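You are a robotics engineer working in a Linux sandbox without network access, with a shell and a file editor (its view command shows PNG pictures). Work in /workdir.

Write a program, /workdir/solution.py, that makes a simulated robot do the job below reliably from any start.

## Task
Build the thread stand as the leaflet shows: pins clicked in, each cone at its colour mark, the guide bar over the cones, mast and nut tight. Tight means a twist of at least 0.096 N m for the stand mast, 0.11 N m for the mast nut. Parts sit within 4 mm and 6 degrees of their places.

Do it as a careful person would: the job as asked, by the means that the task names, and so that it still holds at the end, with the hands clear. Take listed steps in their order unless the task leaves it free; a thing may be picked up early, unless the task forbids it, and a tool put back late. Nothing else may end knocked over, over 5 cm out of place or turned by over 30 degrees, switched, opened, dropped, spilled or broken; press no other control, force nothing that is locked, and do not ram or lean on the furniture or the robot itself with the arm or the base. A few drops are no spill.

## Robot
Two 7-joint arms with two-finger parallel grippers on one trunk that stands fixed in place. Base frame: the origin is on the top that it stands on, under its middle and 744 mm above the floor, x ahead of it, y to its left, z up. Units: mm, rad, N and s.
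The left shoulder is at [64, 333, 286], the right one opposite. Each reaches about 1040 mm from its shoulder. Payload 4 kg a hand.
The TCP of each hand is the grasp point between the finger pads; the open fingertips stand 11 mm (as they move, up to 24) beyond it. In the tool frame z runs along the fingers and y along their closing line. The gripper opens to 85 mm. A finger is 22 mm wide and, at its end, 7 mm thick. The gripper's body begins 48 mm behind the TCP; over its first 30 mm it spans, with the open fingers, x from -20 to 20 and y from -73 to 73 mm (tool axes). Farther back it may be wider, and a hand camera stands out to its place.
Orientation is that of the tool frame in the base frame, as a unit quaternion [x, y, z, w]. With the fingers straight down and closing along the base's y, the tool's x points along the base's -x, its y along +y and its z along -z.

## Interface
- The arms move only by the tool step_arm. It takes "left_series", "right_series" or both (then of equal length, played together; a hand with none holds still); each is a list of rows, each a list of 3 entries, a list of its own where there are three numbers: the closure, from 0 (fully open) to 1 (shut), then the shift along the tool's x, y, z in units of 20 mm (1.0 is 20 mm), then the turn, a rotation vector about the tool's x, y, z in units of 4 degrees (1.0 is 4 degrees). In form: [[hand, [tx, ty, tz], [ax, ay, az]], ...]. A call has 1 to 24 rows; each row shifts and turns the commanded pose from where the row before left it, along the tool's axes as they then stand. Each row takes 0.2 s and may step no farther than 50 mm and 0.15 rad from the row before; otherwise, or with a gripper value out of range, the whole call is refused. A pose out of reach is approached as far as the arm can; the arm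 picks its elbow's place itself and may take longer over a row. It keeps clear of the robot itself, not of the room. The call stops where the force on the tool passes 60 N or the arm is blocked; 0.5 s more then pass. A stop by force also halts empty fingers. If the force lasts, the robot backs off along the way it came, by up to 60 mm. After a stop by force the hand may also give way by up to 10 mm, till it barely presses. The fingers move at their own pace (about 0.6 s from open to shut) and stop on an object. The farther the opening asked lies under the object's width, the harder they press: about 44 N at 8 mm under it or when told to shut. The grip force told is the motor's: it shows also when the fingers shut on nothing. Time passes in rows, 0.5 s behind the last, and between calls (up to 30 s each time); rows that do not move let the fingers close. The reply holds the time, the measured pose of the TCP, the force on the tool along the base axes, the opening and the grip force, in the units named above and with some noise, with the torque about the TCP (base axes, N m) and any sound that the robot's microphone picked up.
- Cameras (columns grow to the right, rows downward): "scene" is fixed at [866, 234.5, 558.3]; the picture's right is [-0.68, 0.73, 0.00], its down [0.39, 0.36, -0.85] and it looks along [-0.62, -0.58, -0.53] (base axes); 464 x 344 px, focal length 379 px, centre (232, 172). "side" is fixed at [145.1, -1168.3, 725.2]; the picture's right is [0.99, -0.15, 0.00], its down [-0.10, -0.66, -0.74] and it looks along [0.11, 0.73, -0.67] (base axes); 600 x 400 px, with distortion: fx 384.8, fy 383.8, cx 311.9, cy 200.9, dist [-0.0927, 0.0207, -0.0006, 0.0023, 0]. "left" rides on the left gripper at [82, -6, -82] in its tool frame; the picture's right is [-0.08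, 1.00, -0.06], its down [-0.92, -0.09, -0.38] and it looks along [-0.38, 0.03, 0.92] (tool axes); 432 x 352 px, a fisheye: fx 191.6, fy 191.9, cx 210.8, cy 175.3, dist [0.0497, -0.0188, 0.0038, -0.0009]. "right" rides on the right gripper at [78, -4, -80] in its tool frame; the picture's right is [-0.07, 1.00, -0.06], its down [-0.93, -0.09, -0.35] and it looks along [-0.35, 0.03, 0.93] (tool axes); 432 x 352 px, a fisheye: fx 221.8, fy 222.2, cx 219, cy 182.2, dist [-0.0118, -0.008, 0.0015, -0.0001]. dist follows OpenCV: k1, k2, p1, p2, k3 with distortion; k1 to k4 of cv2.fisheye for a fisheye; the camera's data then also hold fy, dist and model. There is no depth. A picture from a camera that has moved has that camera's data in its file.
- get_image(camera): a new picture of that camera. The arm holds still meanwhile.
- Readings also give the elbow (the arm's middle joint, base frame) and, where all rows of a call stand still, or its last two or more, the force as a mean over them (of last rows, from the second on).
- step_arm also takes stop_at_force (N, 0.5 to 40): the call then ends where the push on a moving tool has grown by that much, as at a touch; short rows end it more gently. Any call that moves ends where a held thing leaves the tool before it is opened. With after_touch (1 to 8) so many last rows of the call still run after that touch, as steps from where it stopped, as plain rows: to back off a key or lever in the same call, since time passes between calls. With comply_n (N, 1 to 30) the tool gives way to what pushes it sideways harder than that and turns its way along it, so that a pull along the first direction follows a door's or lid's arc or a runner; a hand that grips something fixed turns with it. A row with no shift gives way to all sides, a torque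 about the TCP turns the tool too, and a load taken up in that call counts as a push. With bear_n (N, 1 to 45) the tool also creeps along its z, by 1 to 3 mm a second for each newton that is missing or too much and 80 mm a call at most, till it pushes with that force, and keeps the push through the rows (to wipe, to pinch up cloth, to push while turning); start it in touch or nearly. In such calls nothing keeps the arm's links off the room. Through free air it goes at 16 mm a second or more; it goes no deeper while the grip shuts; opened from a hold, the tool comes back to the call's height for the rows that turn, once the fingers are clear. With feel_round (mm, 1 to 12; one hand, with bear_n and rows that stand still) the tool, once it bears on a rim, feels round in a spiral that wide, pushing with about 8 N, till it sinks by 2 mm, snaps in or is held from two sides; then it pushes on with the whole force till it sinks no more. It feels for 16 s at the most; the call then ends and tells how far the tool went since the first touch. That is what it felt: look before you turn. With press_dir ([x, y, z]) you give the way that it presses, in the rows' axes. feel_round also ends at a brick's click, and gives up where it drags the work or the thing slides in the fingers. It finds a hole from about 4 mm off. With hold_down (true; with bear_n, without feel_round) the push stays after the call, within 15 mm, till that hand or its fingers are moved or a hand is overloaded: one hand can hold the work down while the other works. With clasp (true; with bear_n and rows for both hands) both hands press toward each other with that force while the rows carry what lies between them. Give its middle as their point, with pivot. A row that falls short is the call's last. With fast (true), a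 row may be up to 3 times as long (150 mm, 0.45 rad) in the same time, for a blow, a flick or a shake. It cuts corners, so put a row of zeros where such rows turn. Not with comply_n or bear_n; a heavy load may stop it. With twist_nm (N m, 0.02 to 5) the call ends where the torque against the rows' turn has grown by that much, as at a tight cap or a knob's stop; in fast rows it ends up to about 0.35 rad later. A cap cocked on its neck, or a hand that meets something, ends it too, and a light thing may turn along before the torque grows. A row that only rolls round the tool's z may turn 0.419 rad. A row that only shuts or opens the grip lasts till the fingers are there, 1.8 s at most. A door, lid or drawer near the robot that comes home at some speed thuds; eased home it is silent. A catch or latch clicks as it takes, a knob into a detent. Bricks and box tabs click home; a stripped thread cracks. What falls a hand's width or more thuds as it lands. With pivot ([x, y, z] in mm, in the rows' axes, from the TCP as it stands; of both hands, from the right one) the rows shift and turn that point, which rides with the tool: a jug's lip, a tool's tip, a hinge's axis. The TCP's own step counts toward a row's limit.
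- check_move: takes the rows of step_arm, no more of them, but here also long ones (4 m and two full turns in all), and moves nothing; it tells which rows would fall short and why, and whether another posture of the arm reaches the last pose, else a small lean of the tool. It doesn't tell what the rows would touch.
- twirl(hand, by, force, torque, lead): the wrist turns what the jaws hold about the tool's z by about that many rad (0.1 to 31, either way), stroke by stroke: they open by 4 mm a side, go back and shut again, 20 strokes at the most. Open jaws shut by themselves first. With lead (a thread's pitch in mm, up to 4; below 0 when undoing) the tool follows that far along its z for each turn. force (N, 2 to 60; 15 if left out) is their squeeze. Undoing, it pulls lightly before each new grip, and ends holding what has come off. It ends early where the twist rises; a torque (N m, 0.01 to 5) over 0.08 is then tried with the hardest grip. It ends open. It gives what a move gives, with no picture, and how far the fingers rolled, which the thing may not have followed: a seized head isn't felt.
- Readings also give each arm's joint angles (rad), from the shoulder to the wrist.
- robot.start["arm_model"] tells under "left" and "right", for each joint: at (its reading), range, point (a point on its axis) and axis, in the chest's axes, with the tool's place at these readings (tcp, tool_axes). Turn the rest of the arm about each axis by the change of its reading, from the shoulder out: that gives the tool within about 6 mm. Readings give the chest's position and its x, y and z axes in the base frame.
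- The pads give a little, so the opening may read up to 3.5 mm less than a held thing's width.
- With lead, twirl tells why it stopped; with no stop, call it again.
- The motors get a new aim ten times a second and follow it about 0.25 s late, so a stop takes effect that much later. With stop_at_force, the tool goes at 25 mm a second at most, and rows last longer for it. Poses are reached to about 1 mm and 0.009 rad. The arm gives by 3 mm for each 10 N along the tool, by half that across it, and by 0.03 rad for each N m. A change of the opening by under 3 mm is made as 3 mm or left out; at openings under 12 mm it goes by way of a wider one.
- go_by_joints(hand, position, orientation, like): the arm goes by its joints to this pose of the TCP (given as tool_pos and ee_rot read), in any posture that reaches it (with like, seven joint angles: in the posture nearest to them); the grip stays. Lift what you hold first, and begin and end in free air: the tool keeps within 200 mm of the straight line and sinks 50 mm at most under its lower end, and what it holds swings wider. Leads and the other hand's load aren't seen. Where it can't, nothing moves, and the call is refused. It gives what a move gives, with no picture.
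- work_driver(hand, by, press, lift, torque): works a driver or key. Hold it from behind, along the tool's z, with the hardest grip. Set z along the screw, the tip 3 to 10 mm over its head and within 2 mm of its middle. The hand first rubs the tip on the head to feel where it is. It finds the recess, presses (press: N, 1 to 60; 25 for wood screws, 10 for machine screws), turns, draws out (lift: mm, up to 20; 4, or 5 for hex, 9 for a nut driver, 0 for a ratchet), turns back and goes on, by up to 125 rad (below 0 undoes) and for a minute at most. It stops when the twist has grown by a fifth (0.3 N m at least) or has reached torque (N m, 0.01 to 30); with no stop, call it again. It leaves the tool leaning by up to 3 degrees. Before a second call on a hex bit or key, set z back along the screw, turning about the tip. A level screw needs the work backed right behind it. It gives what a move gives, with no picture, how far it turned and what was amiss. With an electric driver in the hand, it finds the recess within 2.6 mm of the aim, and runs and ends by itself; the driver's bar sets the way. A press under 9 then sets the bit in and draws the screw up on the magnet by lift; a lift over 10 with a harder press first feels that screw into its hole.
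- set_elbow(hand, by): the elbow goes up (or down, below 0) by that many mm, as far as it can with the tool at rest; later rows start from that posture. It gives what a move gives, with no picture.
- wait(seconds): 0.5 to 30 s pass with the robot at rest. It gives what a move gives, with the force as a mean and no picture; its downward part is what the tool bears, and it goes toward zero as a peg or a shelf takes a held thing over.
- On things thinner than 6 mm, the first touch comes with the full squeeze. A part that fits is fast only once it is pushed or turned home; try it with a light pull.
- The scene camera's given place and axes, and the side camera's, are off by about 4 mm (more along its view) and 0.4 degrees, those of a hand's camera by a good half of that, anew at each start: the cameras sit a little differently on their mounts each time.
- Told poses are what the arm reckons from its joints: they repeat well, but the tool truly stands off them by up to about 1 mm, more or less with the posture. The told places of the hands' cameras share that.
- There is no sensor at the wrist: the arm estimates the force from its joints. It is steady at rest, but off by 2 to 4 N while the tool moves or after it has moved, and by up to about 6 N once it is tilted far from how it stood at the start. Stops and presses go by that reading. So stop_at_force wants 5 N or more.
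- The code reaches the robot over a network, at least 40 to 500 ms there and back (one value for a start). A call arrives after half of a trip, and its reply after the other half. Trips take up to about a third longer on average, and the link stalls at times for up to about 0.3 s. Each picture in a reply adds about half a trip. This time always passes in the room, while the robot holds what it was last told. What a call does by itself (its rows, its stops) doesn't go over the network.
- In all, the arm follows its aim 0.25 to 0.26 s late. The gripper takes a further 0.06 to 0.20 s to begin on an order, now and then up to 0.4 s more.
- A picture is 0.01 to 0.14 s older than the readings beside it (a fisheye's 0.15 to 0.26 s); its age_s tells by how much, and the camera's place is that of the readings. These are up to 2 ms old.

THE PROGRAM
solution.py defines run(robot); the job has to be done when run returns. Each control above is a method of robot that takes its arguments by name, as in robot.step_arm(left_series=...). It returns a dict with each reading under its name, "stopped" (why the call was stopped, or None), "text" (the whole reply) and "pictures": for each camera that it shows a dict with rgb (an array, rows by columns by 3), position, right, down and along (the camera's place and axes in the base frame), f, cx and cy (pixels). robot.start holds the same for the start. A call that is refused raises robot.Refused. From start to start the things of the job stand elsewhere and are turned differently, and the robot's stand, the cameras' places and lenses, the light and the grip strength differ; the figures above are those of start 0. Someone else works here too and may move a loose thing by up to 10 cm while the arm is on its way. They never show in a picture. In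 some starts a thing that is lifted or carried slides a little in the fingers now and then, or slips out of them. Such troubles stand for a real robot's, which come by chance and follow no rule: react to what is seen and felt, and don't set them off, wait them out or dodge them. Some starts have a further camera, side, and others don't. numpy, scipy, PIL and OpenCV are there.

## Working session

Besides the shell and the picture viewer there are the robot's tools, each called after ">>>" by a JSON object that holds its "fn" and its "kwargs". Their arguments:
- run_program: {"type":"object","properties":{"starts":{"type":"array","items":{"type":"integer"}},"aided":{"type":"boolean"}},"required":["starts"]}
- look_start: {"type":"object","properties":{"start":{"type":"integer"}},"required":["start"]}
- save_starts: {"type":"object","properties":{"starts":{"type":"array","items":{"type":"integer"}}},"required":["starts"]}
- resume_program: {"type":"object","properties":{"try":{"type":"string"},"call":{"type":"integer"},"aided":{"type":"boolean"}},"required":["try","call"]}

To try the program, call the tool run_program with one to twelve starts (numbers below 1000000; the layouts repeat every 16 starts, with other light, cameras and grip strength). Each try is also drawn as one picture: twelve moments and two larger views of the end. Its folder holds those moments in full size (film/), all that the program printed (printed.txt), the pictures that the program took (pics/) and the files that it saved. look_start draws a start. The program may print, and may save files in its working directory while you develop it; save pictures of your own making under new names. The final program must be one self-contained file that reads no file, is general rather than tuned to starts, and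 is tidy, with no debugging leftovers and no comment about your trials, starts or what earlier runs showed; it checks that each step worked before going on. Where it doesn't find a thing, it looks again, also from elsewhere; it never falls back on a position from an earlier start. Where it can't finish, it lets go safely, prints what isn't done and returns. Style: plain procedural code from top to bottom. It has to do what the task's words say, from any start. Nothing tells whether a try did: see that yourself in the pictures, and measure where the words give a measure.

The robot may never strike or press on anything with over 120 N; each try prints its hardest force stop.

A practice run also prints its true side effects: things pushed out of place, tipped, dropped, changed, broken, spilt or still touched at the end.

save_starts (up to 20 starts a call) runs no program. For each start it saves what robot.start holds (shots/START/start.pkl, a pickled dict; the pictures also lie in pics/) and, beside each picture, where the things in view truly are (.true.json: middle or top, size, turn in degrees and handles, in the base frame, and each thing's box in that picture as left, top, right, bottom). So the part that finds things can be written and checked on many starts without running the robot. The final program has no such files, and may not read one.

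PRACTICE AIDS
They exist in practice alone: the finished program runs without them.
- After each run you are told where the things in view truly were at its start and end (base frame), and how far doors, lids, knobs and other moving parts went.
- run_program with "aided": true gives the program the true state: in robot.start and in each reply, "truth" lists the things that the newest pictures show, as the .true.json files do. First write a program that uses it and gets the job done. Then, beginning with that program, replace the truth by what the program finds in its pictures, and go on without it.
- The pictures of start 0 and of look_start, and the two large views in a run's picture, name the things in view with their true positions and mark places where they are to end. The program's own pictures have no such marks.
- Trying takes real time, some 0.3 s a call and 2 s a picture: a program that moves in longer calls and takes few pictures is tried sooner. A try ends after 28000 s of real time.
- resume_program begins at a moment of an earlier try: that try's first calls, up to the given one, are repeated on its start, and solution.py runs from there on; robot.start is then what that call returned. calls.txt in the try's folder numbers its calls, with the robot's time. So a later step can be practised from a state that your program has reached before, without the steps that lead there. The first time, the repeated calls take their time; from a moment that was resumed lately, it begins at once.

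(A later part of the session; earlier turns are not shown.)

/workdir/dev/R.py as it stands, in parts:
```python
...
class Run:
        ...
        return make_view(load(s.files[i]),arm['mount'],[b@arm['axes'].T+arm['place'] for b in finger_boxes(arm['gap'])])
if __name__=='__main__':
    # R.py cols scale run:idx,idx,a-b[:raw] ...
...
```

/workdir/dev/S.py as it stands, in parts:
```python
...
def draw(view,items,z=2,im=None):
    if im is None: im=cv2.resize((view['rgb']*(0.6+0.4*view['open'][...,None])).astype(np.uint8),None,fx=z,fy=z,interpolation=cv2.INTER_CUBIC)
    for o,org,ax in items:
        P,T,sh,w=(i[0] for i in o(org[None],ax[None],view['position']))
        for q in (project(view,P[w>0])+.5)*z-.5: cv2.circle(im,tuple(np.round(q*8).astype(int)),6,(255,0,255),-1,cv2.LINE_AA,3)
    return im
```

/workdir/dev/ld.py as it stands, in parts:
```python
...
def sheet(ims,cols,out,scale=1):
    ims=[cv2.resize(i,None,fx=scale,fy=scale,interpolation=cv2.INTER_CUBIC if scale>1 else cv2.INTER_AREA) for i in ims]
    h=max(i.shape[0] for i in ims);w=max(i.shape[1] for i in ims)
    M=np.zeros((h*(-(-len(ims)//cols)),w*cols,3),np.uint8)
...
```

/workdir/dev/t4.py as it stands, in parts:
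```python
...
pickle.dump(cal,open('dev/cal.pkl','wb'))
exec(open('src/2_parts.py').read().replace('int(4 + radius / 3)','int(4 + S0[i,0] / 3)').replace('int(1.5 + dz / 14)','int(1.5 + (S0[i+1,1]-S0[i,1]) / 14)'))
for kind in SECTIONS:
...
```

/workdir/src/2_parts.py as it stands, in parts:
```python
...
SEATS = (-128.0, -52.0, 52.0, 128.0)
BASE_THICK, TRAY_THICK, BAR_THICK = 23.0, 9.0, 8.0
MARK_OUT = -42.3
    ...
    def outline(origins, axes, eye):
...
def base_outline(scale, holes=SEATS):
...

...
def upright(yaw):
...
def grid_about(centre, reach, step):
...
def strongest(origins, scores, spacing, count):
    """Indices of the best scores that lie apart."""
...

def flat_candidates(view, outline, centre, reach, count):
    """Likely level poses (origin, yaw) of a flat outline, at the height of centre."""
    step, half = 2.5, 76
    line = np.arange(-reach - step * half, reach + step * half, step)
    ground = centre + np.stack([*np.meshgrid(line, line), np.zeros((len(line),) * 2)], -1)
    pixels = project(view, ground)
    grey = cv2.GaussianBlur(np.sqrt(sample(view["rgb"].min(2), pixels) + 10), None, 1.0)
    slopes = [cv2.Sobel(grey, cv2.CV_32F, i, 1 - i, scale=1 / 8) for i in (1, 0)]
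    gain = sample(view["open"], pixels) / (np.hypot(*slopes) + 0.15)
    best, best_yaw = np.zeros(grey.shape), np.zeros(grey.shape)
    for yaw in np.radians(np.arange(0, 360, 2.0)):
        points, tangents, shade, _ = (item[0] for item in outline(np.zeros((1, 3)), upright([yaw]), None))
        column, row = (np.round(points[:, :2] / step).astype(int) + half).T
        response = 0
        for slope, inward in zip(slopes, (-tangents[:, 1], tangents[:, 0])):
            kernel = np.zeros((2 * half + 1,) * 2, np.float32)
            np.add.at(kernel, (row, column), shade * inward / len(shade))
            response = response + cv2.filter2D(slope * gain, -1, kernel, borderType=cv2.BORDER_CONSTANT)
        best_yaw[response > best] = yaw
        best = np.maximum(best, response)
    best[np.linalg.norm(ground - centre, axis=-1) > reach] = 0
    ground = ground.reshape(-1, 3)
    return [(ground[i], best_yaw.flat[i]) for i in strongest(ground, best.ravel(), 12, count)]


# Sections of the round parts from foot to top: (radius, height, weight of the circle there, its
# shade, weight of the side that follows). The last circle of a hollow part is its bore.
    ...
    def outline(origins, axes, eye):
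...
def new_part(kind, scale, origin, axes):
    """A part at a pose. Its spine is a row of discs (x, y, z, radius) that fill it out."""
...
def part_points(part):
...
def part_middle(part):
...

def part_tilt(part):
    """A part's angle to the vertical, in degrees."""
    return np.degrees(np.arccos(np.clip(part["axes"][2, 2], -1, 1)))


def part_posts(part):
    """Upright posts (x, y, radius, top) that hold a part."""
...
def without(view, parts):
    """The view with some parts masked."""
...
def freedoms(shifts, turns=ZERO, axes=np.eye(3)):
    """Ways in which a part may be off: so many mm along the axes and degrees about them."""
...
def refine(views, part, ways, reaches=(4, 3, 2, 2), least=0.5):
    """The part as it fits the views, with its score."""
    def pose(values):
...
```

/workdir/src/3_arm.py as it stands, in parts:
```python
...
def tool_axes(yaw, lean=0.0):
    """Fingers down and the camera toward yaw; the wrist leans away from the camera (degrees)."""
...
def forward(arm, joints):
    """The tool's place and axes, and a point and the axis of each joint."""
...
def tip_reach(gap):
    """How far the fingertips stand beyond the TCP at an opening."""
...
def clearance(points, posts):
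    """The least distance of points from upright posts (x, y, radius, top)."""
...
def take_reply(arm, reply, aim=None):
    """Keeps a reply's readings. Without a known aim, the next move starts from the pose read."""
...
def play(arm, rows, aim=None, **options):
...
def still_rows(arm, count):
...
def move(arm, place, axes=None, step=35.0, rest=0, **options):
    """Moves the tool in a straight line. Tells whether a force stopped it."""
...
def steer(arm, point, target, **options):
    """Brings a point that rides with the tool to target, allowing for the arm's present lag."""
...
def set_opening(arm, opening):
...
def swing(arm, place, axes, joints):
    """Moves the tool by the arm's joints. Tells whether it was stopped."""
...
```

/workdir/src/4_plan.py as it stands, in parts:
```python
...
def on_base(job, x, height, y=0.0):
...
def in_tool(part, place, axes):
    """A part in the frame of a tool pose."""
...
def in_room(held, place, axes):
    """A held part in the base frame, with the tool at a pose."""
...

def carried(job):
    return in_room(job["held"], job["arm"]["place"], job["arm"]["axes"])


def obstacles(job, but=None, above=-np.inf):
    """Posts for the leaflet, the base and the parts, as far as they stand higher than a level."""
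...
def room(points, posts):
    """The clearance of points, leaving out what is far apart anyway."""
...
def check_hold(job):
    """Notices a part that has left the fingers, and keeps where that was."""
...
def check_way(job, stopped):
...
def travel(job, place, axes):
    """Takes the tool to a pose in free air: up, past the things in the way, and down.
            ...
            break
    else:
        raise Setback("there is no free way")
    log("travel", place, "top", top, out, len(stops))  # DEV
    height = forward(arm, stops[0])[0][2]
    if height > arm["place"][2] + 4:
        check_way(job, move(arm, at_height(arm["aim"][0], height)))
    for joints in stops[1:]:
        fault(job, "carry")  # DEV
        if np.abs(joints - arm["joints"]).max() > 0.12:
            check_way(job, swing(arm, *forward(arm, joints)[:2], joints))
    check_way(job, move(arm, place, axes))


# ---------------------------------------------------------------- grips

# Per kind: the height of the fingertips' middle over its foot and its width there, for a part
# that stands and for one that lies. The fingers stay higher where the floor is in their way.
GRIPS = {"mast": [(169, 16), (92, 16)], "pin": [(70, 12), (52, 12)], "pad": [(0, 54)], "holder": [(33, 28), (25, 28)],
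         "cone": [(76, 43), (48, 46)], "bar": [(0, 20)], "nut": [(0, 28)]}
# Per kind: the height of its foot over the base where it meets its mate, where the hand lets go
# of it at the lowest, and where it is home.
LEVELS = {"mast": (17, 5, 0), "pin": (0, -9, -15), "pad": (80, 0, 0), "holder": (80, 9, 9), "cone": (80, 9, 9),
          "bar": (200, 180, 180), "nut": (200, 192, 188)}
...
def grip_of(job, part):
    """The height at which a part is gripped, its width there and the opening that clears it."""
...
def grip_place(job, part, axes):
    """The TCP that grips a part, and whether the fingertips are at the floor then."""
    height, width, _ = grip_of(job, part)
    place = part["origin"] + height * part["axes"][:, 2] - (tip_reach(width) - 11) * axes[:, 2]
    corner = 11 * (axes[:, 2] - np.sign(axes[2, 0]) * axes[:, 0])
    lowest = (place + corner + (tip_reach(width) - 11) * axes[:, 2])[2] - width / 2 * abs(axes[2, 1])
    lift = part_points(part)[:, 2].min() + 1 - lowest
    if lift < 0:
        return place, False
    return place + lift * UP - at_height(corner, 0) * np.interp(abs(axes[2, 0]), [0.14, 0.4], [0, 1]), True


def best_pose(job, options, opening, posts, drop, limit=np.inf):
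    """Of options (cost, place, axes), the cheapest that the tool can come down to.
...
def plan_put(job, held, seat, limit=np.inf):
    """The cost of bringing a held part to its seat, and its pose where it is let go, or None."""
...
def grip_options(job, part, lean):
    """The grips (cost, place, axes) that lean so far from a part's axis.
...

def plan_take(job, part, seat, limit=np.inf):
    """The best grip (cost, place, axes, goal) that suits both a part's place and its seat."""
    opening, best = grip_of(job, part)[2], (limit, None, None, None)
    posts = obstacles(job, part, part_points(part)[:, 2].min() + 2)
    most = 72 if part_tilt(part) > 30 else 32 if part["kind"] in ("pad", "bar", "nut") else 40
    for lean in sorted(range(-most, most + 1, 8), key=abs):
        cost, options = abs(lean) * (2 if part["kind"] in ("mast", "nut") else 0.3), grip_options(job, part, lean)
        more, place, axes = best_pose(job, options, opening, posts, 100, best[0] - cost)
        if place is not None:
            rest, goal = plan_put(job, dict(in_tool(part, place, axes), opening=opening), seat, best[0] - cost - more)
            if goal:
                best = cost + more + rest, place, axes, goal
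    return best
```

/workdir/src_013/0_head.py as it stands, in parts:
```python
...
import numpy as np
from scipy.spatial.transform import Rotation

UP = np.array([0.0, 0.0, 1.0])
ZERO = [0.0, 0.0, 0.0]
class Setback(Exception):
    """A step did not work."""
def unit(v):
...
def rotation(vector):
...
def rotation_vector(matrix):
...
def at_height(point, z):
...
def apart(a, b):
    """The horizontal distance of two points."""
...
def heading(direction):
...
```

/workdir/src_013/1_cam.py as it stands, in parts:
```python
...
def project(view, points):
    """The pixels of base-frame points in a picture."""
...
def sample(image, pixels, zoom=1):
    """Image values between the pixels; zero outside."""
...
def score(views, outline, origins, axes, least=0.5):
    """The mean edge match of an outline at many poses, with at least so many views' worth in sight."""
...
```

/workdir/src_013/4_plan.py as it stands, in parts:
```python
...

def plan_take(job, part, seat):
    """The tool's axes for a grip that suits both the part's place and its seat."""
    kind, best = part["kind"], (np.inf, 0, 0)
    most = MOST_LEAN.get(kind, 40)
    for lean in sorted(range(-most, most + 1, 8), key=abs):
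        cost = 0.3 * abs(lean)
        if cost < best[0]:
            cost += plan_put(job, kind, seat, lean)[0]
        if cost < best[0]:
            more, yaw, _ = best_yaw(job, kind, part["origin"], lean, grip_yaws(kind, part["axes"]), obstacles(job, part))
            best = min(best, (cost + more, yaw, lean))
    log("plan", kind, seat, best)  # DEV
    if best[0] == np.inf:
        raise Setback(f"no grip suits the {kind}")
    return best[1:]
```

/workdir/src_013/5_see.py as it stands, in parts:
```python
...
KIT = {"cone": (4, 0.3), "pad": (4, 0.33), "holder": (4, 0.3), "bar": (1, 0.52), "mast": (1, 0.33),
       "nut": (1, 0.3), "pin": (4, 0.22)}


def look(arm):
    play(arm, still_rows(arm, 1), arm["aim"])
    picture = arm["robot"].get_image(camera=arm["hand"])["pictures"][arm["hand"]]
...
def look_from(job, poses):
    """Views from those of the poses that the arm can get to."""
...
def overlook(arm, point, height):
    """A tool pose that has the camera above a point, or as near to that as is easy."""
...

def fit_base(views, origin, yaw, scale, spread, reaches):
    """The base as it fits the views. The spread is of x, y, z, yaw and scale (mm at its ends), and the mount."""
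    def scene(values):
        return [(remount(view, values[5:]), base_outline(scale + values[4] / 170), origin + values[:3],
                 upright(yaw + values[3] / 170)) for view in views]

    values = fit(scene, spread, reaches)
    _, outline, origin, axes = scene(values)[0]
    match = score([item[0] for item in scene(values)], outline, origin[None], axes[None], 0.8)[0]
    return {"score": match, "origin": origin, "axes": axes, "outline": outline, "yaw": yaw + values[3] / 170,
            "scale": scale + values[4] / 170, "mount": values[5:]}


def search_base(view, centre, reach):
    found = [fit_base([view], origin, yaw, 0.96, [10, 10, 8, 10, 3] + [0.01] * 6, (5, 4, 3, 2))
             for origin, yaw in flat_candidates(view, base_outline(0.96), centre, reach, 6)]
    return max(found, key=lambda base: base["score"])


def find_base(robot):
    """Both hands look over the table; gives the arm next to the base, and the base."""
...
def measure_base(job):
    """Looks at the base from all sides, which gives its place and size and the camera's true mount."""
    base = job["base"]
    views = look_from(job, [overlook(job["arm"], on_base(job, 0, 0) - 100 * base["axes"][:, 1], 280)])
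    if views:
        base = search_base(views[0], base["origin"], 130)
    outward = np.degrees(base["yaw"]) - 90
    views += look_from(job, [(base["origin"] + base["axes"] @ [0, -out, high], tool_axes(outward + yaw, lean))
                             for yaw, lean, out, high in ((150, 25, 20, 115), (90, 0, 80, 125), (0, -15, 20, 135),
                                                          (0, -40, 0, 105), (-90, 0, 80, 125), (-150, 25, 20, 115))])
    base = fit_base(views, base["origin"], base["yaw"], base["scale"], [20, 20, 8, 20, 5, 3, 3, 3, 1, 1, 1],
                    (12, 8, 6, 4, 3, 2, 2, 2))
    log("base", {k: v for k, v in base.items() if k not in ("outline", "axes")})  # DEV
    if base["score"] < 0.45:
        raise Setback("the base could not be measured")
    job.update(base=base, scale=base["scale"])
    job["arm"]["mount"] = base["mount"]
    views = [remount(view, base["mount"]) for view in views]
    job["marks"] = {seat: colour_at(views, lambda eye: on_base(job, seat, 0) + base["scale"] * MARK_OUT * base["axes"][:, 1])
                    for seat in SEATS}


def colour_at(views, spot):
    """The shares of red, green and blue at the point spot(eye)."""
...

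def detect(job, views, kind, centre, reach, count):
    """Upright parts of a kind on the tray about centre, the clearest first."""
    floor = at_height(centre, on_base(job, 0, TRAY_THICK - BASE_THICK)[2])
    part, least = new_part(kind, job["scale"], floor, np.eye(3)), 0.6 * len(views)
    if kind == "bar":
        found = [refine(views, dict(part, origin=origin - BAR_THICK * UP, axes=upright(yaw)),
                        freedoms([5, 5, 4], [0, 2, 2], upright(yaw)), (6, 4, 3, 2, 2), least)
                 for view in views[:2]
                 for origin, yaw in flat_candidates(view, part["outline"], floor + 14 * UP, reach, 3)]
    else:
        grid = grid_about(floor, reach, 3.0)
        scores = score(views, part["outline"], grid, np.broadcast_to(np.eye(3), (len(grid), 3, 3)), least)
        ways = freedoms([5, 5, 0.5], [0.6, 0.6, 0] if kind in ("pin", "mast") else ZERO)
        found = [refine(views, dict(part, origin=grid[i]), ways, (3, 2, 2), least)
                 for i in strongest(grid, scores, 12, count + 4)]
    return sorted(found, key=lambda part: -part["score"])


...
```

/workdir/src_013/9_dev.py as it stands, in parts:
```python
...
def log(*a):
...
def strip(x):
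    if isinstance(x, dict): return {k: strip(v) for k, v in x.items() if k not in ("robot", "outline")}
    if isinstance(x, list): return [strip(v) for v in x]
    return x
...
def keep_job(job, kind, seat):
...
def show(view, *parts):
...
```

```bash
cd /workdir && python - <<'E'
def sub(f,a,b):
    s=open(f).read(); assert s.count(a)==1,(f,a,s.count(a)); open(f,'w').write(s.replace(a,b))
def cut(f,a,b,new):
    s=open(f).read(); i=s.index(a); j=s.index(b) if b else len(s); open(f,'w').write(s[:i]+new+s[j:])
sub('src/0_head.py','from scipy.spatial','from scipy.optimize import linear_sum_assignment\nfrom scipy.spatial')

cut('src/2_parts.py','def flat_candidates','# Sections of the round','''def flat_candidates(views, outline, axes, centre, reach, count):
    """Likely poses (origin, yaw) of an outline with these axes that lies level at the height of centre."""
    step, half = 2.5, 82
    line = np.arange(-reach - step * half, reach + step * half, step)
    ground = centre + np.stack([*np.meshgrid(line, line), np.zeros((len(line),) * 2)], -1)
    fields = 0
    for view in views:
        pixels = project(view, ground)
        grey = cv2.GaussianBlur(np.sqrt(sample(view["rgb"].min(2), pixels) + 10), None, 1.0)
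        slopes = np.array([cv2.Sobel(grey, cv2.CV_32F, i, 1 - i, scale=1 / 8) for i in (1, 0)])
        x, y = slopes * sample(view["open"], pixels) / (np.hypot(*slopes) + 0.15)
        fields = fields + np.array([x, y, x * x - y * y, 2 * x * y])
    best, best_yaw = np.zeros(ground.shape[:2]), np.zeros(ground.shape[:2])
    for yaw in np.radians(np.arange(0, 360, 2.0)):
        points, tangents, shade, weight = (item[0] for item in outline(np.zeros((1, 3)), upright([yaw]) @ axes, 1e4 * UP))
        column, row = (np.round(points[:, :2] / step).astype(int) + half).T
        x, y, plain, response = -tangents[:, 1], tangents[:, 0], shade == 0, 0
        for field, wanted in zip(fields, (shade * x, shade * y, plain * (x * x - y * y), plain * 2 * x * y)):
            if wanted.any():
                kernel = np.zeros((2 * half + 1,) * 2, np.float32)
                np.add.at(kernel, (row, column), wanted * weight)
                response = response + cv2.filter2D(field, -1, kernel, borderType=cv2.BORDER_CONSTANT)
        best_yaw[response > best] = yaw
        best = np.maximum(best, response)
    best[np.linalg.norm(ground - centre, axis=-1) > reach] = 0
    ground = ground.reshape(-1, 3)
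    return [(ground[i], best_yaw.flat[i]) for i in strongest(ground, best.ravel(), 12, count)]


''')
open('src/2_parts.py','a').write('''

def likeliest(views, part, origins, axes, count, least):
    """The part at the best of many poses."""
    origins, axes = np.broadcast_arrays(origins[..., None], axes)
    origins, axes = origins[..., 0].reshape(-1, 3), axes.reshape(-1, 3, 3)
    scores = score(views, part["outline"], origins, axes, least) + 1
    return [dict(part, origin=origins[i], axes=axes[i]) for i in strongest(origins, scores, 12, count)]
''')

sub('src/4_plan.py','''def carried(job):''','''def tool_for(held, part):
    """The tool's pose that has a held part at the pose of part."""
    axes = part["axes"] @ held["axes"].T
    return part["origin"] - axes @ held["origin"], axes


def carried(job):''')
sub('src/4_plan.py','fault(job, "carry")','fault(job, "carry", joints)')
sub('src/4_plan.py','''    check_way(job, move(arm, place, axes))

''','''    check_way(job, move(arm, place, axes))


def approach(job, place, axes, opening):
    """Takes the empty hand to a pose, with the fingers no wider than needed on the way."""
    if opening < job["arm"]["opening"]:
        set_opening(job["arm"], opening)
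    travel(job, place, axes)
    if opening > job["arm"]["opening"]:
        set_opening(job["arm"], opening)

''')
sub('src/4_plan.py','part_points(part)[:, 2].min() + 1 - lowest','part_bottom(part) + 1 - lowest')
sub('src/2_parts.py','def part_tilt(part):','''def part_bottom(part):
    return part_points(part)[:, 2].min()


def part_top(part):
    return part_points(part)[:, 2].max()


def part_tilt(part):''')
cut('src/4_plan.py','def plan_take',None,'''def plan_take(job, part, seat):
    """The best grip that suits both a part's place and its seat, or None."""
    opening, posts = grip_of(job, part)[2], obstacles(job, part, part_bottom(part) + 2)
    most = 72 if part_tilt(part) > 30 else 32 if part["kind"] in ("pad", "bar", "nut") else 40
    plan, limit = None, np.inf
    for lean in sorted(range(-most, most + 1, 8), key=abs):
        cost = abs(lean) * (2 if part["kind"] in ("mast", "nut") else 0.3)
        more, place, axes = best_pose(job, grip_options(job, part, lean), opening, posts, 100, limit - cost)
        if place is not None:
            rest, goal = plan_put(job, dict(in_tool(part, place, axes), opening=opening), seat, limit - cost - more)
            if goal:
                limit = cost + more + rest
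                plan = {"cost": limit, "part": part, "axes": axes, "goal": goal, "to_seat": True}
    return plan


def plan_shift(job, part, seat):
    """A grip to lay an awkward part down before the base, turned so that it suits its seat, or None."""
    opening, posts = grip_of(job, part)[2], obstacles(job, part)
    options = [(cost + 30 * (1 + axes[2, 2]), place, axes)
               for lean in range(-135, 136, 15) for cost, place, axes in grip_options(job, part, lean)]
    cost, place, axes = best_pose(job, options, opening, obstacles(job, part, part_bottom(part) + 2), 100)
    if place is None:
        return None
    others = dict(job, loose=[other for other in job["loose"] if other is not part])
    for yaw in (330, 210, 300, 240, 0, 180, 270, 60, 120):
        turn = job["base"]["axes"] @ upright(np.radians(yaw - heading(part["axes"][:, 2])))
        for x in (0, -70, 70):
            goal = dict(part, origin=np.zeros(3), axes=turn @ part["axes"])
            goal["origin"] = on_base(job, x, -BASE_THICK, -125) - at_height(part_middle(goal), part_bottom(goal))
            there = [(0, *tool_for(in_tool(part, place, axes), goal))]
            if (room(part_points(goal), posts) > 8 and best_pose(job, there, opening, posts, 100)[0] < np.inf
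                    and plan_take(others, goal, seat)):
                return {"cost": cost + 50, "part": part, "axes": axes, "goal": goal, "to_seat": False}
    return None
''')

sub('src/5_see.py','flat_candidates(view, base_outline(0.96), centre, reach, 6)','flat_candidates([view], base_outline(0.96), np.eye(3), centre, reach, 6)')
sub('src/5_see.py','''lambda eye: on_base(job, seat, 0) + base["scale"] * MARK_OUT * base["axes"][:, 1])
                    for seat in SEATS}''','''lambda eye: on_base(job, seat, 0, MARK_OUT)) for seat in SEATS}''')
sub('src/5_see.py','on_base(job, 0, 0) - 100 * base["axes"][:, 1], 280','on_base(job, 0, 0, -100), 280')
sub('src/5_see.py','''def fit_base(''','''def wide_views(job, centre, turn=0.0):
    """Views from high up on three sides of a place."""
    arm, axes = job["arm"], job["base"]["axes"] @ upright(turn)
    poses = [overlook(arm, centre + axes @ [x, y, 0], job["base"]["origin"][2] + 245)
             for x, y in ((-80, -60), (0, 65), (80, -60))]
    return look_from(job, sorted(poses, key=lambda pose: apart(pose[0], arm["place"])))


def close_views(job, part, sides):
    """Views from near by of a part, with the camera so many degrees round from its far side."""
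    arm, middle, poses = job["arm"], part_middle(part), []
    posts = np.vstack([obstacles(job), part_posts(part)])
    for side in heading(middle - arm["shoulder"]) + np.array(sides):
        options = [(high / 10 + abs(lean) / 5 + abs(off) / 5,
                    at_height(middle, part_top(part) + high) - 25 * upright(np.radians(side + off))[:, 0],
                    tool_axes(side + off, lean))
                   for high in (55, 90, 130, 180, 250) for lean in range(-32, 33, 16) for off in (0, -25, 25)]
        cost, place, axes = best_pose(job, options, arm["gap"], posts, 30)
        if cost < np.inf:
            poses.append((place, axes))
    return look_from(dict(job, loose=job["loose"] + [part]), poses)


def fit_base(''')
cut('src/5_see.py','def detect(',None,'''def thread_colour(job, views, cone):
    axis = cone["axes"][:, 2]
    middle = cone["origin"] + 70 * job["scale"] * axis
    return colour_at(views, lambda eye: middle + 21 * job["scale"] * unit(np.cross(np.cross(axis, eye - middle), axis)))


def missing(job, kind):
    return KIT[kind][0] - sum(part["kind"] == kind for part in job["loose"] + job["built"])


def by_score(parts):
    return sorted(parts, key=lambda part: -part["score"])


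def standing(job, views, kind, floor, reach, count):
    """Likely parts of a kind that are the right way up, about a point of a floor."""
    part, least = new_part(kind, job["scale"], floor, np.eye(3)), 0.6 * len(views)
    if kind == "bar":
        return [refine(views, dict(part, origin=origin - BAR_THICK * UP, axes=upright(yaw)),
                       freedoms([5, 5, 4], [0, 2, 2], upright(yaw)), (6, 4, 3, 2, 2), least)
                for view in views[:2]
                for origin, yaw in flat_candidates([view], part["outline"], np.eye(3), floor + 14 * UP, reach, 3)]
    ways = freedoms([5, 5, 0.5], [0.6, 0.6, 0] if kind in ("pin", "mast") else ZERO)
    return [refine(views, guess, ways, (3, 2, 2), least)
            for guess in likeliest(views, part, grid_about(floor, reach, 3.0), np.eye(3), count, least)]


def overlap(part, other):
    return clearance(part_posts(part)[:1, [0, 1, 3]] - 5 * UP, part_posts(other)) < 3


def survey(job, centre):
    """Looks over a tray and notes the parts on it."""
    views = wide_views(job, centre)
    for kind, (_, least) in KIT.items():
        found = standing(job, views, kind, centre, 240, missing(job, kind) + 4) if views and missing(job, kind) else []
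        log("detect", kind, np.array([part["score"] for part in found]))  # DEV
        for part in by_score(found):
            if missing(job, kind) and part["score"] > least and not any(overlap(part, other) for other in job["loose"]):
                job["loose"].append(dict(part, colour=thread_colour(job, views, part), stray=False))
    log("loose", [(part["kind"], part["origin"]) for part in job["loose"]])  # DEV


def note_bias(job):
    """The pads lie with their weave along their rows; this sets their axes on the bias."""
    pads = [part for part in job["loose"] if part["kind"] == "pad"]
    rows = [job["base"]["axes"][:, 0]] + [a["origin"] - b["origin"] for a in pads for b in pads
                                          if 0 < apart(a["origin"], b["origin"]) < 100]
    weave = np.angle(np.exp(4j * np.radians([heading(row) for row in rows])).sum()) / 4
    for pad in pads:
        pad["axes"] = upright(weave + np.pi / 4)


def fallen(job, views, kind, centre):
    """Likely parts of a kind about a place, standing, lying or leaning in a hole; the clearest first."""
    part, least, guesses = new_part(kind, job["scale"], centre, np.eye(3)), 0.6 * len(views), []
    on_side = rotation([0, np.radians(95 if kind in ("holder", "cone") else 90), 0])
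    for level in FLOORS:
        floor = at_height(centre, on_base(job, 0, level)[2])
        guesses += standing(job, views, kind, floor, 210, 2)
        if len(GRIPS[kind]) > 1:
            foot = floor + part["spine"][:, 3].max() * UP
            guesses += [dict(part, origin=origin, axes=upright(yaw) @ on_side)
                        for origin, yaw in flat_candidates(views, part["outline"], on_side, foot, 250, 12)]
    if kind in ("pin", "mast"):
        leans = rotation(grid_about(np.zeros(3), 0.9, 0.02))
        for seat in SEATS if kind == "pin" else (0,):
            guesses += likeliest(views, part, on_base(job, seat, LEVELS[kind][1] + 4), leans, 1, least)
    return by_score(refine(views, guess, freedoms([4, 4, 3], [3, 3, 3]), (4, 3, 2, 2), least) for guess in guesses)


def examine(job, part, views):
    """A part's exact pose in close views. A long one is tried both ways round."""
    guesses = [part]
    if len(GRIPS[part["kind"]]) > 1:
        guesses.append(dict(part, origin=2 * part_middle(part) - part["origin"], axes=part["axes"] * [-1, 1, -1]))
    ways, least = freedoms([4, 4, 4], [4, 4, 4]), 0.5 * len(views)
    for i, guess in enumerate(guesses):
        guess = refine(views, guess, ways, (8, 6, 4), least)
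        along = guess["origin"] + np.arange(-9, 10)[:, None] * guess["axes"][:, 2]
        guesses[i] = refine(views, likeliest(views, guess, along, guess["axes"], 1, least)[0], ways, (3, 2, 2), least)
    part = by_score(guesses)[0]
    log("examined", [(round(g["score"], 2), g["origin"], g["axes"][:, 2]) for g in guesses], part_bottom(part) - job["base"]["origin"][2]); show(views[-1], part)  # DEV
    axis = part["axes"][:, 2]
    if part["kind"] == "bar":
        return part
    if part_tilt(part) < 5:
        return dict(part, axes=rotation(np.cross(UP, axis) * (part["kind"] in ("pin", "mast"))))
    level = unit(np.cross(UP, axis))
    return dict(part, axes=np.stack([np.cross(level, axis), level, axis], 1))


def search(job, kind, centre):
    """Looks for a missing part about a place, each time from other sides."""
    known = job["loose"] + job["built"]
    job["searches"] += 1
    views = [without(view, known) for view in wide_views(job, centre, 0.9 * job["searches"])]
    guesses, tried = fallen(job, views, kind, centre) if views else [], []
    log("search", kind, centre, [(round(g["score"], 2), g["origin"].round(), round(part_tilt(g))) for g in guesses[:5]])  # DEV
    for guess in guesses:
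        if guess["score"] < 0.2 or len(tried) == 2:
            return
        if all(apart(part_middle(guess), middle) > 30 for middle in tried):
            tried.append(part_middle(guess))
            views = [without(view, known) for view in close_views(job, guess, (-100, 0, 100))]
            part = examine(job, guess, views) if len(views) > 1 else guess
            if part["score"] > KIT[kind][1] + 0.05:
                job["loose"].append(dict(part, colour=thread_colour(job, views, part), stray=True))
                return


def find_missing(job, kind):
    """Looks for the parts of a kind that are unaccounted for: where one was last, then all round."""
    lost, job["lost"] = job["lost"], None
    spots = job["trays"] + [on_base(job, x, 0, y) for x, y in ((-110, -70), (110, -70), (-230, 110), (230, 110))]
    if lost:
        spots = sorted(spots + [lost["origin"]], key=lambda spot: apart(spot, lost["origin"]))
    for spot in spots:
        if missing(job, kind):
            search(job, kind, spot)
    if lost and kind == "pad" and not missing(job, kind):
        pad = job["loose"][-1]
        bias = heading(lost["axes"][:, 0]) + (40 if lost["stray"] else 0)
        pad["axes"] = pad["axes"] @ upright(np.radians(bias - heading(pad["axes"][:, 0])))


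def shift_stand(job, views, guess):
    """Fits the base to views and takes along what is built on it. Tells whether it was seen."""
    hiding = job["built"] + job["loose"] + ([carried(job)] if job["held"] else [])
    old = job["base"]
    new = refine([without(view, hiding) for view in views], guess, freedoms([4, 4, 0], [0, 0, 1.5]), (8, 5, 3, 2, 2), 0.15)
    log("stand", new["score"], new["origin"] - old["origin"], np.degrees(rotation_vector(new["axes"] @ old["axes"].T)[2]))  # DEV
    if new["score"] < 0.4:
        return False
    for part in job["built"]:
        part.update(in_room(in_tool(part, old["origin"], old["axes"]), new["origin"], new["axes"]))
    job["base"] = new
    return True


def track_stand(job, view):
    """Follows the stand if it has shifted; where it is not seen, looks for it from above."""
    base = job["base"]
    if not shift_stand(job, [view], base):
        views = wide_views(job, on_base(job, 0, 0, -100))
        if views:
            found = by_score(search_base(view, base["origin"], 130) for view in views)[0]
            shift_stand(job, views, dict(base, origin=at_height(found["origin"], base["origin"][2]), axes=found["axes"]))
        raise Setback("the stand was not where it had been")


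def check_grip(job, view, seat):
    """Sees how the part sits in the fingers. If it has slid, its way to the seat is planned anew."""
    arm, held, part = job["arm"], job["held"], carried(job)
    seen = refine([view], part, freedoms([1, 0.5, 0], [0, 0, part["kind"] == "bar"], arm["axes"]), (5, 4, 3, 3), 0.2)
    tips = arm["place"] + 13 * arm["axes"][:, 2]
    swivels = rotation(np.radians(np.arange(-24, 25, 1.5))[:, None] * arm["axes"][:, 1])
    origins = tips + swivels @ (part["origin"] - tips) - np.arange(20)[:, None, None] * UP
    slid = refine([view], likeliest([view], part, origins, swivels, 1, 0.2)[0],
                  freedoms([0.7, 0.5, 2], [0, 2, 0], arm["axes"]), (4, 3, 3), 0.2)
    log("held", seen["score"], (seen["origin"] - part["origin"]) @ arm["axes"], "free", slid["score"], (slid["origin"] - part["origin"]) @ arm["axes"], np.degrees(rotation_vector(slid["axes"] @ part["axes"].T)) @ arm["axes"]); show(view, seen, job["base"])  # DEV
    has_slid = slid["score"] > max(0.33, seen["score"] + (0.05 if held["missed"] else 0.22))
    if has_slid or seen["score"] > 0.2:
        held.update(in_tool(slid if has_slid else seen, arm["place"], arm["axes"]))
    if has_slid:
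        goal = plan_put(job, held, seat)[1]
        held.update(goal=goal or held["source"], to_seat=bool(goal), missed=False)
        raise Setback(f"the {part['kind']} slid in the fingers")


def inspect(job, part):
    """Looks at a part on its mate; gives how far above home it stands."""
    def seen_in(views):
        least, (entry, lowest, home) = 0.3 * len(views), LEVELS[part["kind"]]
        ways = freedoms([1, 1, 3], {"bar": [0, 0, 3], "pin": [1, 1, 0], "mast": [0.5, 0.5, 0]}.get(part["kind"], ZERO))
        low, high = (refine(views, likeliest(views, part, part["origin"] + np.arange(top)[:, None] * UP, part["axes"],
                                             1, least)[0], ways, (5, 4, 3, 2), least)
                     for top in (lowest - home + 2, entry - home))
        log("placed", low["score"], low["origin"] - part["origin"], np.degrees(rotation_vector(low["axes"] @ part["axes"].T)), "high", high["score"], high["origin"][2] - part["origin"][2]); show(views[-1], low)  # DEV
        seen = high if high["score"] > low["score"] + 0.15 else low
        return seen["score"], seen["origin"][2] - part["origin"][2]

    view = look(job["arm"])
    track_stand(job, view)
    match, rise = seen_in([view])
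    if match < 0.25 or rise > LEVELS[part["kind"]][1] - LEVELS[part["kind"]][2] + PLAY:
        match, rise = seen_in([view] + close_views(job, part, (-35, 35)))
    if match < 0.17:
        job["lost"] = job["built"].pop()
        raise Setback(f"the {part['kind']} is not on its seat")
    return rise
''')
sub('src/5_see.py','''       "nut": (1, 0.3), "pin": (4, 0.22)}
''','''       "nut": (1, 0.3), "pin": (4, 0.22)}
# The heights of the table, the trays and the base's top, and how far a part may stand above home.
FLOORS = (-BASE_THICK, TRAY_THICK - BASE_THICK, 0)
PLAY = 3.5
''')
E
cat > src/6_job.py <<'E'


# ---------------------------------------------------------------- the job

STEPS = [("mast", 0.0), *((kind, SEATS[i]) for kind in ("pin", "pad", "holder", "cone") for i in (1, 2, 0, 3)),
         ("bar", 0.0), ("nut", 0.0)]
# The twists asked, round by round; all are over what counts as tight. The mast gets more than the
# nut, so that it does not turn on with the nut. Fingers that slip come to the lower ones.
TWISTS = {"mast": [0.18] * 7 + [0.15, 0.13] + [0.115] * 3, "nut": [0.15] * 9 + [0.13] * 3}
PITCH = 1.2


def choose(job, kind, seat):
    """Plans the grip of the best loose part for a seat. Strays come first, as they may be in the way."""
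    parts = [part for part in job["loose"] if part["kind"] == kind]
    if kind == "cone" and parts:
        free = [x for other, x in STEPS[len(job["built"]):] if other == "cone"]
        unlike = [[np.linalg.norm(job["marks"][x] - part["colour"]) for x in free] for part in parts]
        parts = [parts[i] for i, j in zip(*linear_sum_assignment(unlike)) if free[j] == seat]
    if not parts:
        raise Setback(f"no {kind} for this seat is in sight")
    plans = [plan for part in parts if (plan := plan_take(job, part, seat) or plan_shift(job, part, seat))]
    if not plans:
        raise Setback(f"no grip suits the {kind}")
    return min(plans, key=lambda plan: plan["cost"] - 60 * plan["part"]["stray"])


def take(job, plan):
    """Picks a part up."""
    arm, part, kind = job["arm"], plan["part"], plan["part"]["kind"]
    _, width, opening = grip_of(job, part)
    place, at_floor = grip_place(job, part, plan["axes"])
    log("plan", kind, plan["cost"], "lean", np.degrees(np.arcsin(plan["axes"][:, 0] @ part["axes"][:, 2])), "tilt", part_tilt(part), plan["to_seat"], plan["goal"]["origin"] - job["base"]["origin"])  # DEV
    approach(job, at_height(place, part_top(part) + 40), plan["axes"], opening)
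    ways = freedoms([3, 3, 0], [0, 0, 1 if kind == "bar" or part_tilt(part) > 5 else 0])
    seen = refine([look(arm)], part, ways, (6, 4, 3, 2, 2), 0.3)
    log("hover", kind, seen["score"], seen["origin"] - part["origin"]); show(None, seen)  # DEV
    job.update(loose=[other for other in job["loose"] if other is not part], lost=part)
    if seen["score"] < 0.2:
        raise Setback(f"the {kind} is not where it was")

    place, axes = tool_for(in_tool(part, place, plan["axes"]), seen)
    check_way(job, move(arm, at_height(place, part_top(part) + 32), axes))
    if steer(arm, ZERO, place + 3 * at_floor * UP, stop_at_force=10) and arm["place"][2] > place[2] + 4:
        raise Setback(f"the fingers met something above the {kind}")
    if at_floor:
        steer(arm, ZERO, place - 5 * UP, stop_at_force=5, step=1)
        log("floor", arm["place"] - place)  # DEV
        move(arm, at_height(arm["aim"][0], arm["place"][2] + tip_reach(width) - tip_reach(opening) + 0.8))
    set_opening(arm, width - (5 if kind == "pad" else 10))
    log("gap", arm["gap"], width, arm["squeeze"])  # DEV
    if abs(arm["gap"] + 1.5 - width) > 4:
        set_opening(arm, opening)
        raise Setback(f"the fingers did not close on the {kind}")
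    held = in_tool(seen, arm["place"], arm["axes"])
    job.update(lost=None, held=dict(held, origin=held["origin"] * [1, 0, 1], opening=opening, source=seen,
                                    goal=plan["goal"], to_seat=plan["to_seat"], missed=False))
    check_way(job, move(arm, place + 30 * UP, step=15))


def release(job, opening, top):
    """Opens the fingers and lifts them clear of a height."""
    job["held"] = None
    set_opening(job["arm"], opening)
    move(job["arm"], at_height(job["arm"]["place"], max(top + 45, job["arm"]["place"][2])))


def set_down(job, goal):
    """Puts the held part down loose at a pose."""
    place, axes = tool_for(job["held"], goal)
    travel(job, place + 50 * UP, axes)
    steer(job["arm"], ZERO, place - 3 * UP, stop_at_force=6, step=3)
    part = carried(job)
    release(job, part["opening"], part_top(part))
    job["lost"] = dict(part, stray=False)


def lower(job, seat):
    """Brings the held part over its mate and lowers it on."""
    arm, held, kind = job["arm"], job["held"], job["held"]["kind"]
    entry = LEVELS[kind][0]
    travel(job, *tool_for(held, dict(held["goal"], origin=on_base(job, seat, entry + 30))))
    view = look(arm)
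    check_hold(job)
    track_stand(job, view)
    fault(job, "slide")  # DEV
    check_grip(job, view, seat)
    fault(job, "offset")  # DEV
    for height in (entry + 12, entry + 7, entry + 3):
        check_way(job, steer(arm, held["origin"], on_base(job, seat, height)))
    log("off", carried(job)["origin"] - on_base(job, seat, entry))  # DEV
    bottom = at_height(on_base(job, seat, 0), held["goal"]["origin"][2] - (5 if kind in TWISTS else 0))
    for feel in (False, True):
        if feel:
            play(arm, still_rows(arm, 2), bear_n=8, feel_round=4, press_dir=(-arm["axes"][2]).tolist())
        else:
            steer(arm, held["origin"], bottom, stop_at_force=8)
        check_hold(job)
        log("depth", on_base(job, seat, entry)[2] - carried(job)["origin"][2], "over home", carried(job)["origin"] - on_base(job, seat, LEVELS[kind][2]))  # DEV
        if carried(job)["origin"][2] < on_base(job, seat, entry - 4)[2]:
            return
    held["missed"] = True
    raise Setback(f"the {kind} did not go on")


def put(job, seat):
    """Puts the held part on its mate and lets go. One that slips right above it may well be on, too."""
    arm, held = job["arm"], job["held"]
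    arm["clicks"] = 0
    try:
        lower(job, seat)
    except Setback:
        if job["held"] or apart(job["lost"]["origin"], on_base(job, seat, 0)) > 10:
            raise
    if held["kind"] in TWISTS and arm["axes"][2, 2] < -0.999:
        move(arm, arm["aim"][0], arm["aim"][1] @ upright(0.5))
    job["built"].append(dict(held, origin=on_base(job, seat, LEVELS[held["kind"]][2]), axes=job["base"]["axes"], seat=seat))
    job["lost"] = None
    release(job, held["opening"], max(part_top(part) for part in job["built"] if part["seat"] == seat) + 6)


def screw(job, part):
    """Turns a part down its thread till it is tight."""
    arm, opening = job["arm"], grip_of(job, part)[2]
    axes = tool_axes(heading(part["origin"] - arm["shoulder"]) + 75)
    place = grip_place(job, part, axes)[0] + 3 * UP
    approach(job, at_height(place, part_top(part) + 40), axes, opening)
    check_way(job, move(arm, place, stop_at_force=10))
    joints = arm["joints"]
    for twist in TWISTS[part["kind"]]:
        reply = take_reply(arm, arm["robot"].twirl(hand=arm["hand"], by=5.2, torque=twist, lead=PITCH))
        set_opening(arm, opening)
        if "rose to the torque" in str(reply["stopped"]):
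            release(job, opening, part_top(part))
            return
        check_way(job, move(arm, place, axes))
        if np.abs(arm["joints"] - joints).max() > 0.2:
            swing(arm, place, axes, joints)
    raise Setback(f"the {part['kind']} does not get tight")


def press(job, part, rise):
    """Presses a part home with the fingertips, a pin till it clicks. Gives how far above home it is felt."""
    arm, is_pin = job["arm"], part["kind"] == "pin"
    opening, most = (0, 47) if is_pin else (17, 7)
    top, tip = at_height(part["origin"], part_top(part)), tip_reach(opening) * UP
    turned = [(lean, tool_axes(yaw, lean)) for lean in range(-32, 33, 4) for yaw in range(0, 360, 15)]
    options = [(abs(lean) + np.linalg.norm(rotation_vector(axes.T @ arm["axes"])), top - axes @ tip, axes)
               for lean, axes in turned]
    others = dict(job, built=[other for other in job["built"] if other["seat"] != part["seat"]])
    _, place, axes = best_pose(job, options, opening, obstacles(others, above=top[2] - 9), 50)
    if place is None:
        raise Setback(f"the {part['kind']}'s top is out of reach")
    clear = max(top[2] + rise, *(part_top(other) for other in job["built"] if other["seat"] == part["seat"]))
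    approach(job, place + (clear - top[2] + 15) * UP, axes, opening)
    steer(arm, tip, top + (rise + 4) * UP, stop_at_force=8)
    rest, felt = arm["force"][2], rise + 4
    for _ in range(int(rise / 2.5) + 16):
        last = is_pin and arm["clicks"]
        stopped = steer(arm, tip, top + (felt - 2.5) * UP)
        felt = (arm["place"] + arm["axes"] @ tip - top)[2]
        if last or stopped or felt < -5 or arm["force"][2] - rest > most:
            break
    log("pressed", np.degrees(np.arccos(-axes[2, 2])), arm["place"] + arm["axes"] @ tip - top, arm["clicks"], arm["force"][2] - rest)  # DEV
    move(arm, place + (felt + 3) * UP, step=8)
    move(arm, at_height(place, clear + 45))
    set_opening(arm, 30)
    if is_pin and not arm["clicks"] and not -3 < felt < 0:
        raise Setback("the pin did not click")
    return felt


def fasten(job, part):
    """Makes sure that a part on its mate is home and holds."""
    rise = inspect(job, part)
    if part["kind"] in TWISTS:
        screw(job, part)
        rise = inspect(job, part)
    elif part["kind"] == "pin" or rise > PLAY:
        rise = press(job, part, rise)
        inspect(job, part)
    if rise > PLAY:
        raise Setback(f"the {part['kind']} is not home")


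def install(job, kind, seat):
    """Does one step of the leaflet, going on after each setback from how things then stand."""
    arm, done = job["arm"], len(job["built"])
    for _ in range(9):
        log("=====", kind, seat, _); keep_job(job, kind, seat)  # DEV
        try:
            if len(job["built"]) == done and not job["held"]:
                find_missing(job, kind)
                take(job, choose(job, kind, seat))
            if job["held"] and not job["held"]["to_seat"]:
                set_down(job, job["held"]["goal"])
                continue
            if job["held"]:
                put(job, seat)
            fasten(job, job["built"][-1])
            return
        except (Setback, arm["robot"].Refused) as why:
            print(f"Setback with the {kind}: {why}")
            log("SETBACK", why)  # DEV
            back_off(arm)
    raise Setback(f"the {kind} could not be fitted")


def back_off(arm):
    if arm["place"][2] < 300:
        move(arm, arm["place"] + 50 * UP)


def let_go(job):
    """Puts a held part back where it came from, or else straight down."""
    arm = job["arm"]
    try:
        set_down(job, job["held"]["source"])
    except (Setback, arm["robot"].Refused):
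        if job["held"]:
            move(arm, at_height(arm["place"], on_base(job, 0, -BASE_THICK)[2]), stop_at_force=6)
            release(job, job["held"]["opening"], part_top(carried(job)))


def run(robot):
    job = {"loose": [], "built": [], "held": None, "lost": None, "searches": 0}
    try:
        arm, base = find_base(robot)
        job.update(arm=arm, base=base, scale=base["scale"])
        job["leaflet"] = [(*(base["origin"] + base["axes"] @ [x, 245, 0])[:2], 50, 270) for x in range(-150, 151, 50)]
        measure_base(job)
        log("marks", job["marks"])  # DEV
        job["trays"] = [on_base(job, x, TRAY_THICK - BASE_THICK, -30) for x in (-343, 343)]
        for centre in job["trays"]:
            survey(job, centre)
        note_bias(job)
        for kind, seat in STEPS:
            install(job, kind, seat)
        print("The thread stand is built.")
    except (Setback, robot.Refused) as why:
        left = STEPS[len(job["built"]):]
        print(f"Not done: {why}. Still to fit: {', '.join(kind for kind, _ in left) or 'nothing else'}.")
        if job["held"]:
            let_go(job)
    if "arm" in job:
        back_off(job["arm"])
E
cat >> src/9_dev.py <<'E'
FAULTS = {}
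def fault(job, what, joints=None):
    if not job["held"]: return
    key = (len(job["built"]), what); arm = job["arm"]
    if key not in FAULTS: return
    if what == "carry":
        FAULTS[key] -= 1
        if FAULTS[key] > 0: return
        d = unit(at_height(forward(arm, joints)[0] - arm["place"], 0)) * 25
        o = arm["opening"]; arm["opening"] = job["held"]["opening"]
        play(arm, [[1 - arm["opening"] / 85, (d @ arm["axes"] / 20 * 0.8).tolist(), ZERO]] * 2)
        set_opening(arm, o)
    if what == "slide": job["held"]["origin"] = job["held"]["origin"] + 6 * arm["axes"][2]
    if what == "offset": job["held"]["origin"] = job["held"]["origin"] + [0, 3, 0]
    del FAULTS[key]; log("FAULT", key); print("fault", key)
    check_hold(job)
E
python - <<'E'
import re
s=open('/workdir/src/9_dev.py').read()
open('/workdir/src/9_dev.py','w').write(s.replace('if k not in ("robot", "outline")','if k not in ("robot", "outline", "source", "goal")'))
E
sh dev/build.sh; python --version
cat > dev/p3.py <<'E'
from R import *
import time
def test(name,idx,kind,x,y):
    r=Run(name.replace('/','_start'));j=r.job(idx[-1])
    known=[p for p in j['loose']+j['built']]
    views=[without(r.view(i),known) for i in idx];t=time.time()
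    g=fallen(j,views,kind,on_base(j,x,0,y))
    print(name,idx,kind,'%.0fs'%(time.time()-t),[(round(p['score'],2),((part_middle(p)-j['base']['origin'])@j['base']['axes']).round(),round(part_tilt(p)),round(heading(p['axes'][:,2]))) for p in g[:4]],flush=True)
    return draw(views[0],[(p['outline'],p['origin'],p['axes']) for p in g[:1]],2)
if __name__=='__main__':
    ims=[test('013/2',[33,34,35],k,200,-60) for k in ('pin','mast','holder','cone')]+[test('013/2',[30,31,32],k,-250,-60) for k in ('pin','mast','holder','nut')]+[test('013/0',[65,66,67],'cone',150,-80)]
    sheet(ims,3,'a.png',0.6)
E
cd dev; python p3.py
```

```text
Python 3.13.15
013/2 [33, 34, 35] pin 11s [(0.37, array([68., 58.,  4.]), 91, -95), (0.36, array([ 32.,  81., -18.]), 92, -90), (0.36, array([55., 59.,  3.]), 91, -95), (0.36, array([80., 58.,  5.]), 90, -94)]
013/2 [33, 34, 35] mast 7s [(0.32, array([-60.,  61.,  -0.]), 88, -95), (0.3, array([12., 62., -1.]), 88, -95), (0.3, array([-45.,  61.,   0.]), 88, -95), (0.3, array([18., 61.,  2.]), 92, -96)]
013/2 [33, 34, 35] holder 11s [(0.21, array([39., 67.,  1.]), 96, -93), (0.21, array([49., 67.,  2.]), 94, -90), (0.2, array([41., 68., -2.]), 93, -90), (0.19, array([45., 67.,  1.]), 95, 83)]
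013/2 [33, 34, 35] cone 7s [(0.3, array([145.,  14.,  10.]), 93, 171), (0.28, array([42., 32., -4.]), 96, -102), (0.26, array([149.,  -3.,  17.]), 98, 173), (0.25, array([24., 31., -4.]), 96, 92)]
013/2 [30, 31, 32] pin 12s [(0.51, array([-136.,  -99.,  -20.]), 91, 176), (0.51, array([-135., -149.,  -20.]), 91, -3), (0.43, array([-185.,  151.,  -15.]), 88, -92), (0.42, array([-480., -156.,  -21.]), 92, -7)]
013/2 [30, 31, 32] mast 7s [(0.35, array([-236.,  152.,  -14.]), 89, 86), (0.33, array([-215.,  -71.,  -12.]), 89, -7), (0.32, array([-216.,  -98.,  -11.]), 89, -7), (0.31, array([-216.,  -84.,  -11.]), 89, -7)]
013/2 [30, 31, 32] holder 11s [(0.21, array([-116.,  -76.,   10.]), 95, -4), (0.19, array([-281.,  113.,   -9.]), 95, 177), (0.19, array([-171., -157.,  -15.]), 96, 88), (0.19, array([-395., -148.,   -1.]), 1, 37)]
013/2 [30, 31, 32] nut 1s [(0.21, array([-430.,   30.,  -17.]), 0, 88), (0.2, array([-392., -139.,    6.]), 0, -120), (0.19, array([-413.,   -4.,  -17.]), 1, 142), (0.18, array([-414.,   -4.,   -9.]), 0, -146)]
013/0 [65, 66, 67] cone 8s [(0.66, array([  34., -157.,   26.]), 0, 90), (0.65, array([  36., -156.,   29.]), 1, 86), (0.45, array([  43., -153.,   37.]), 1, 79), (0.39, array([145., -10.,   8.]), 89, 163)]
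```

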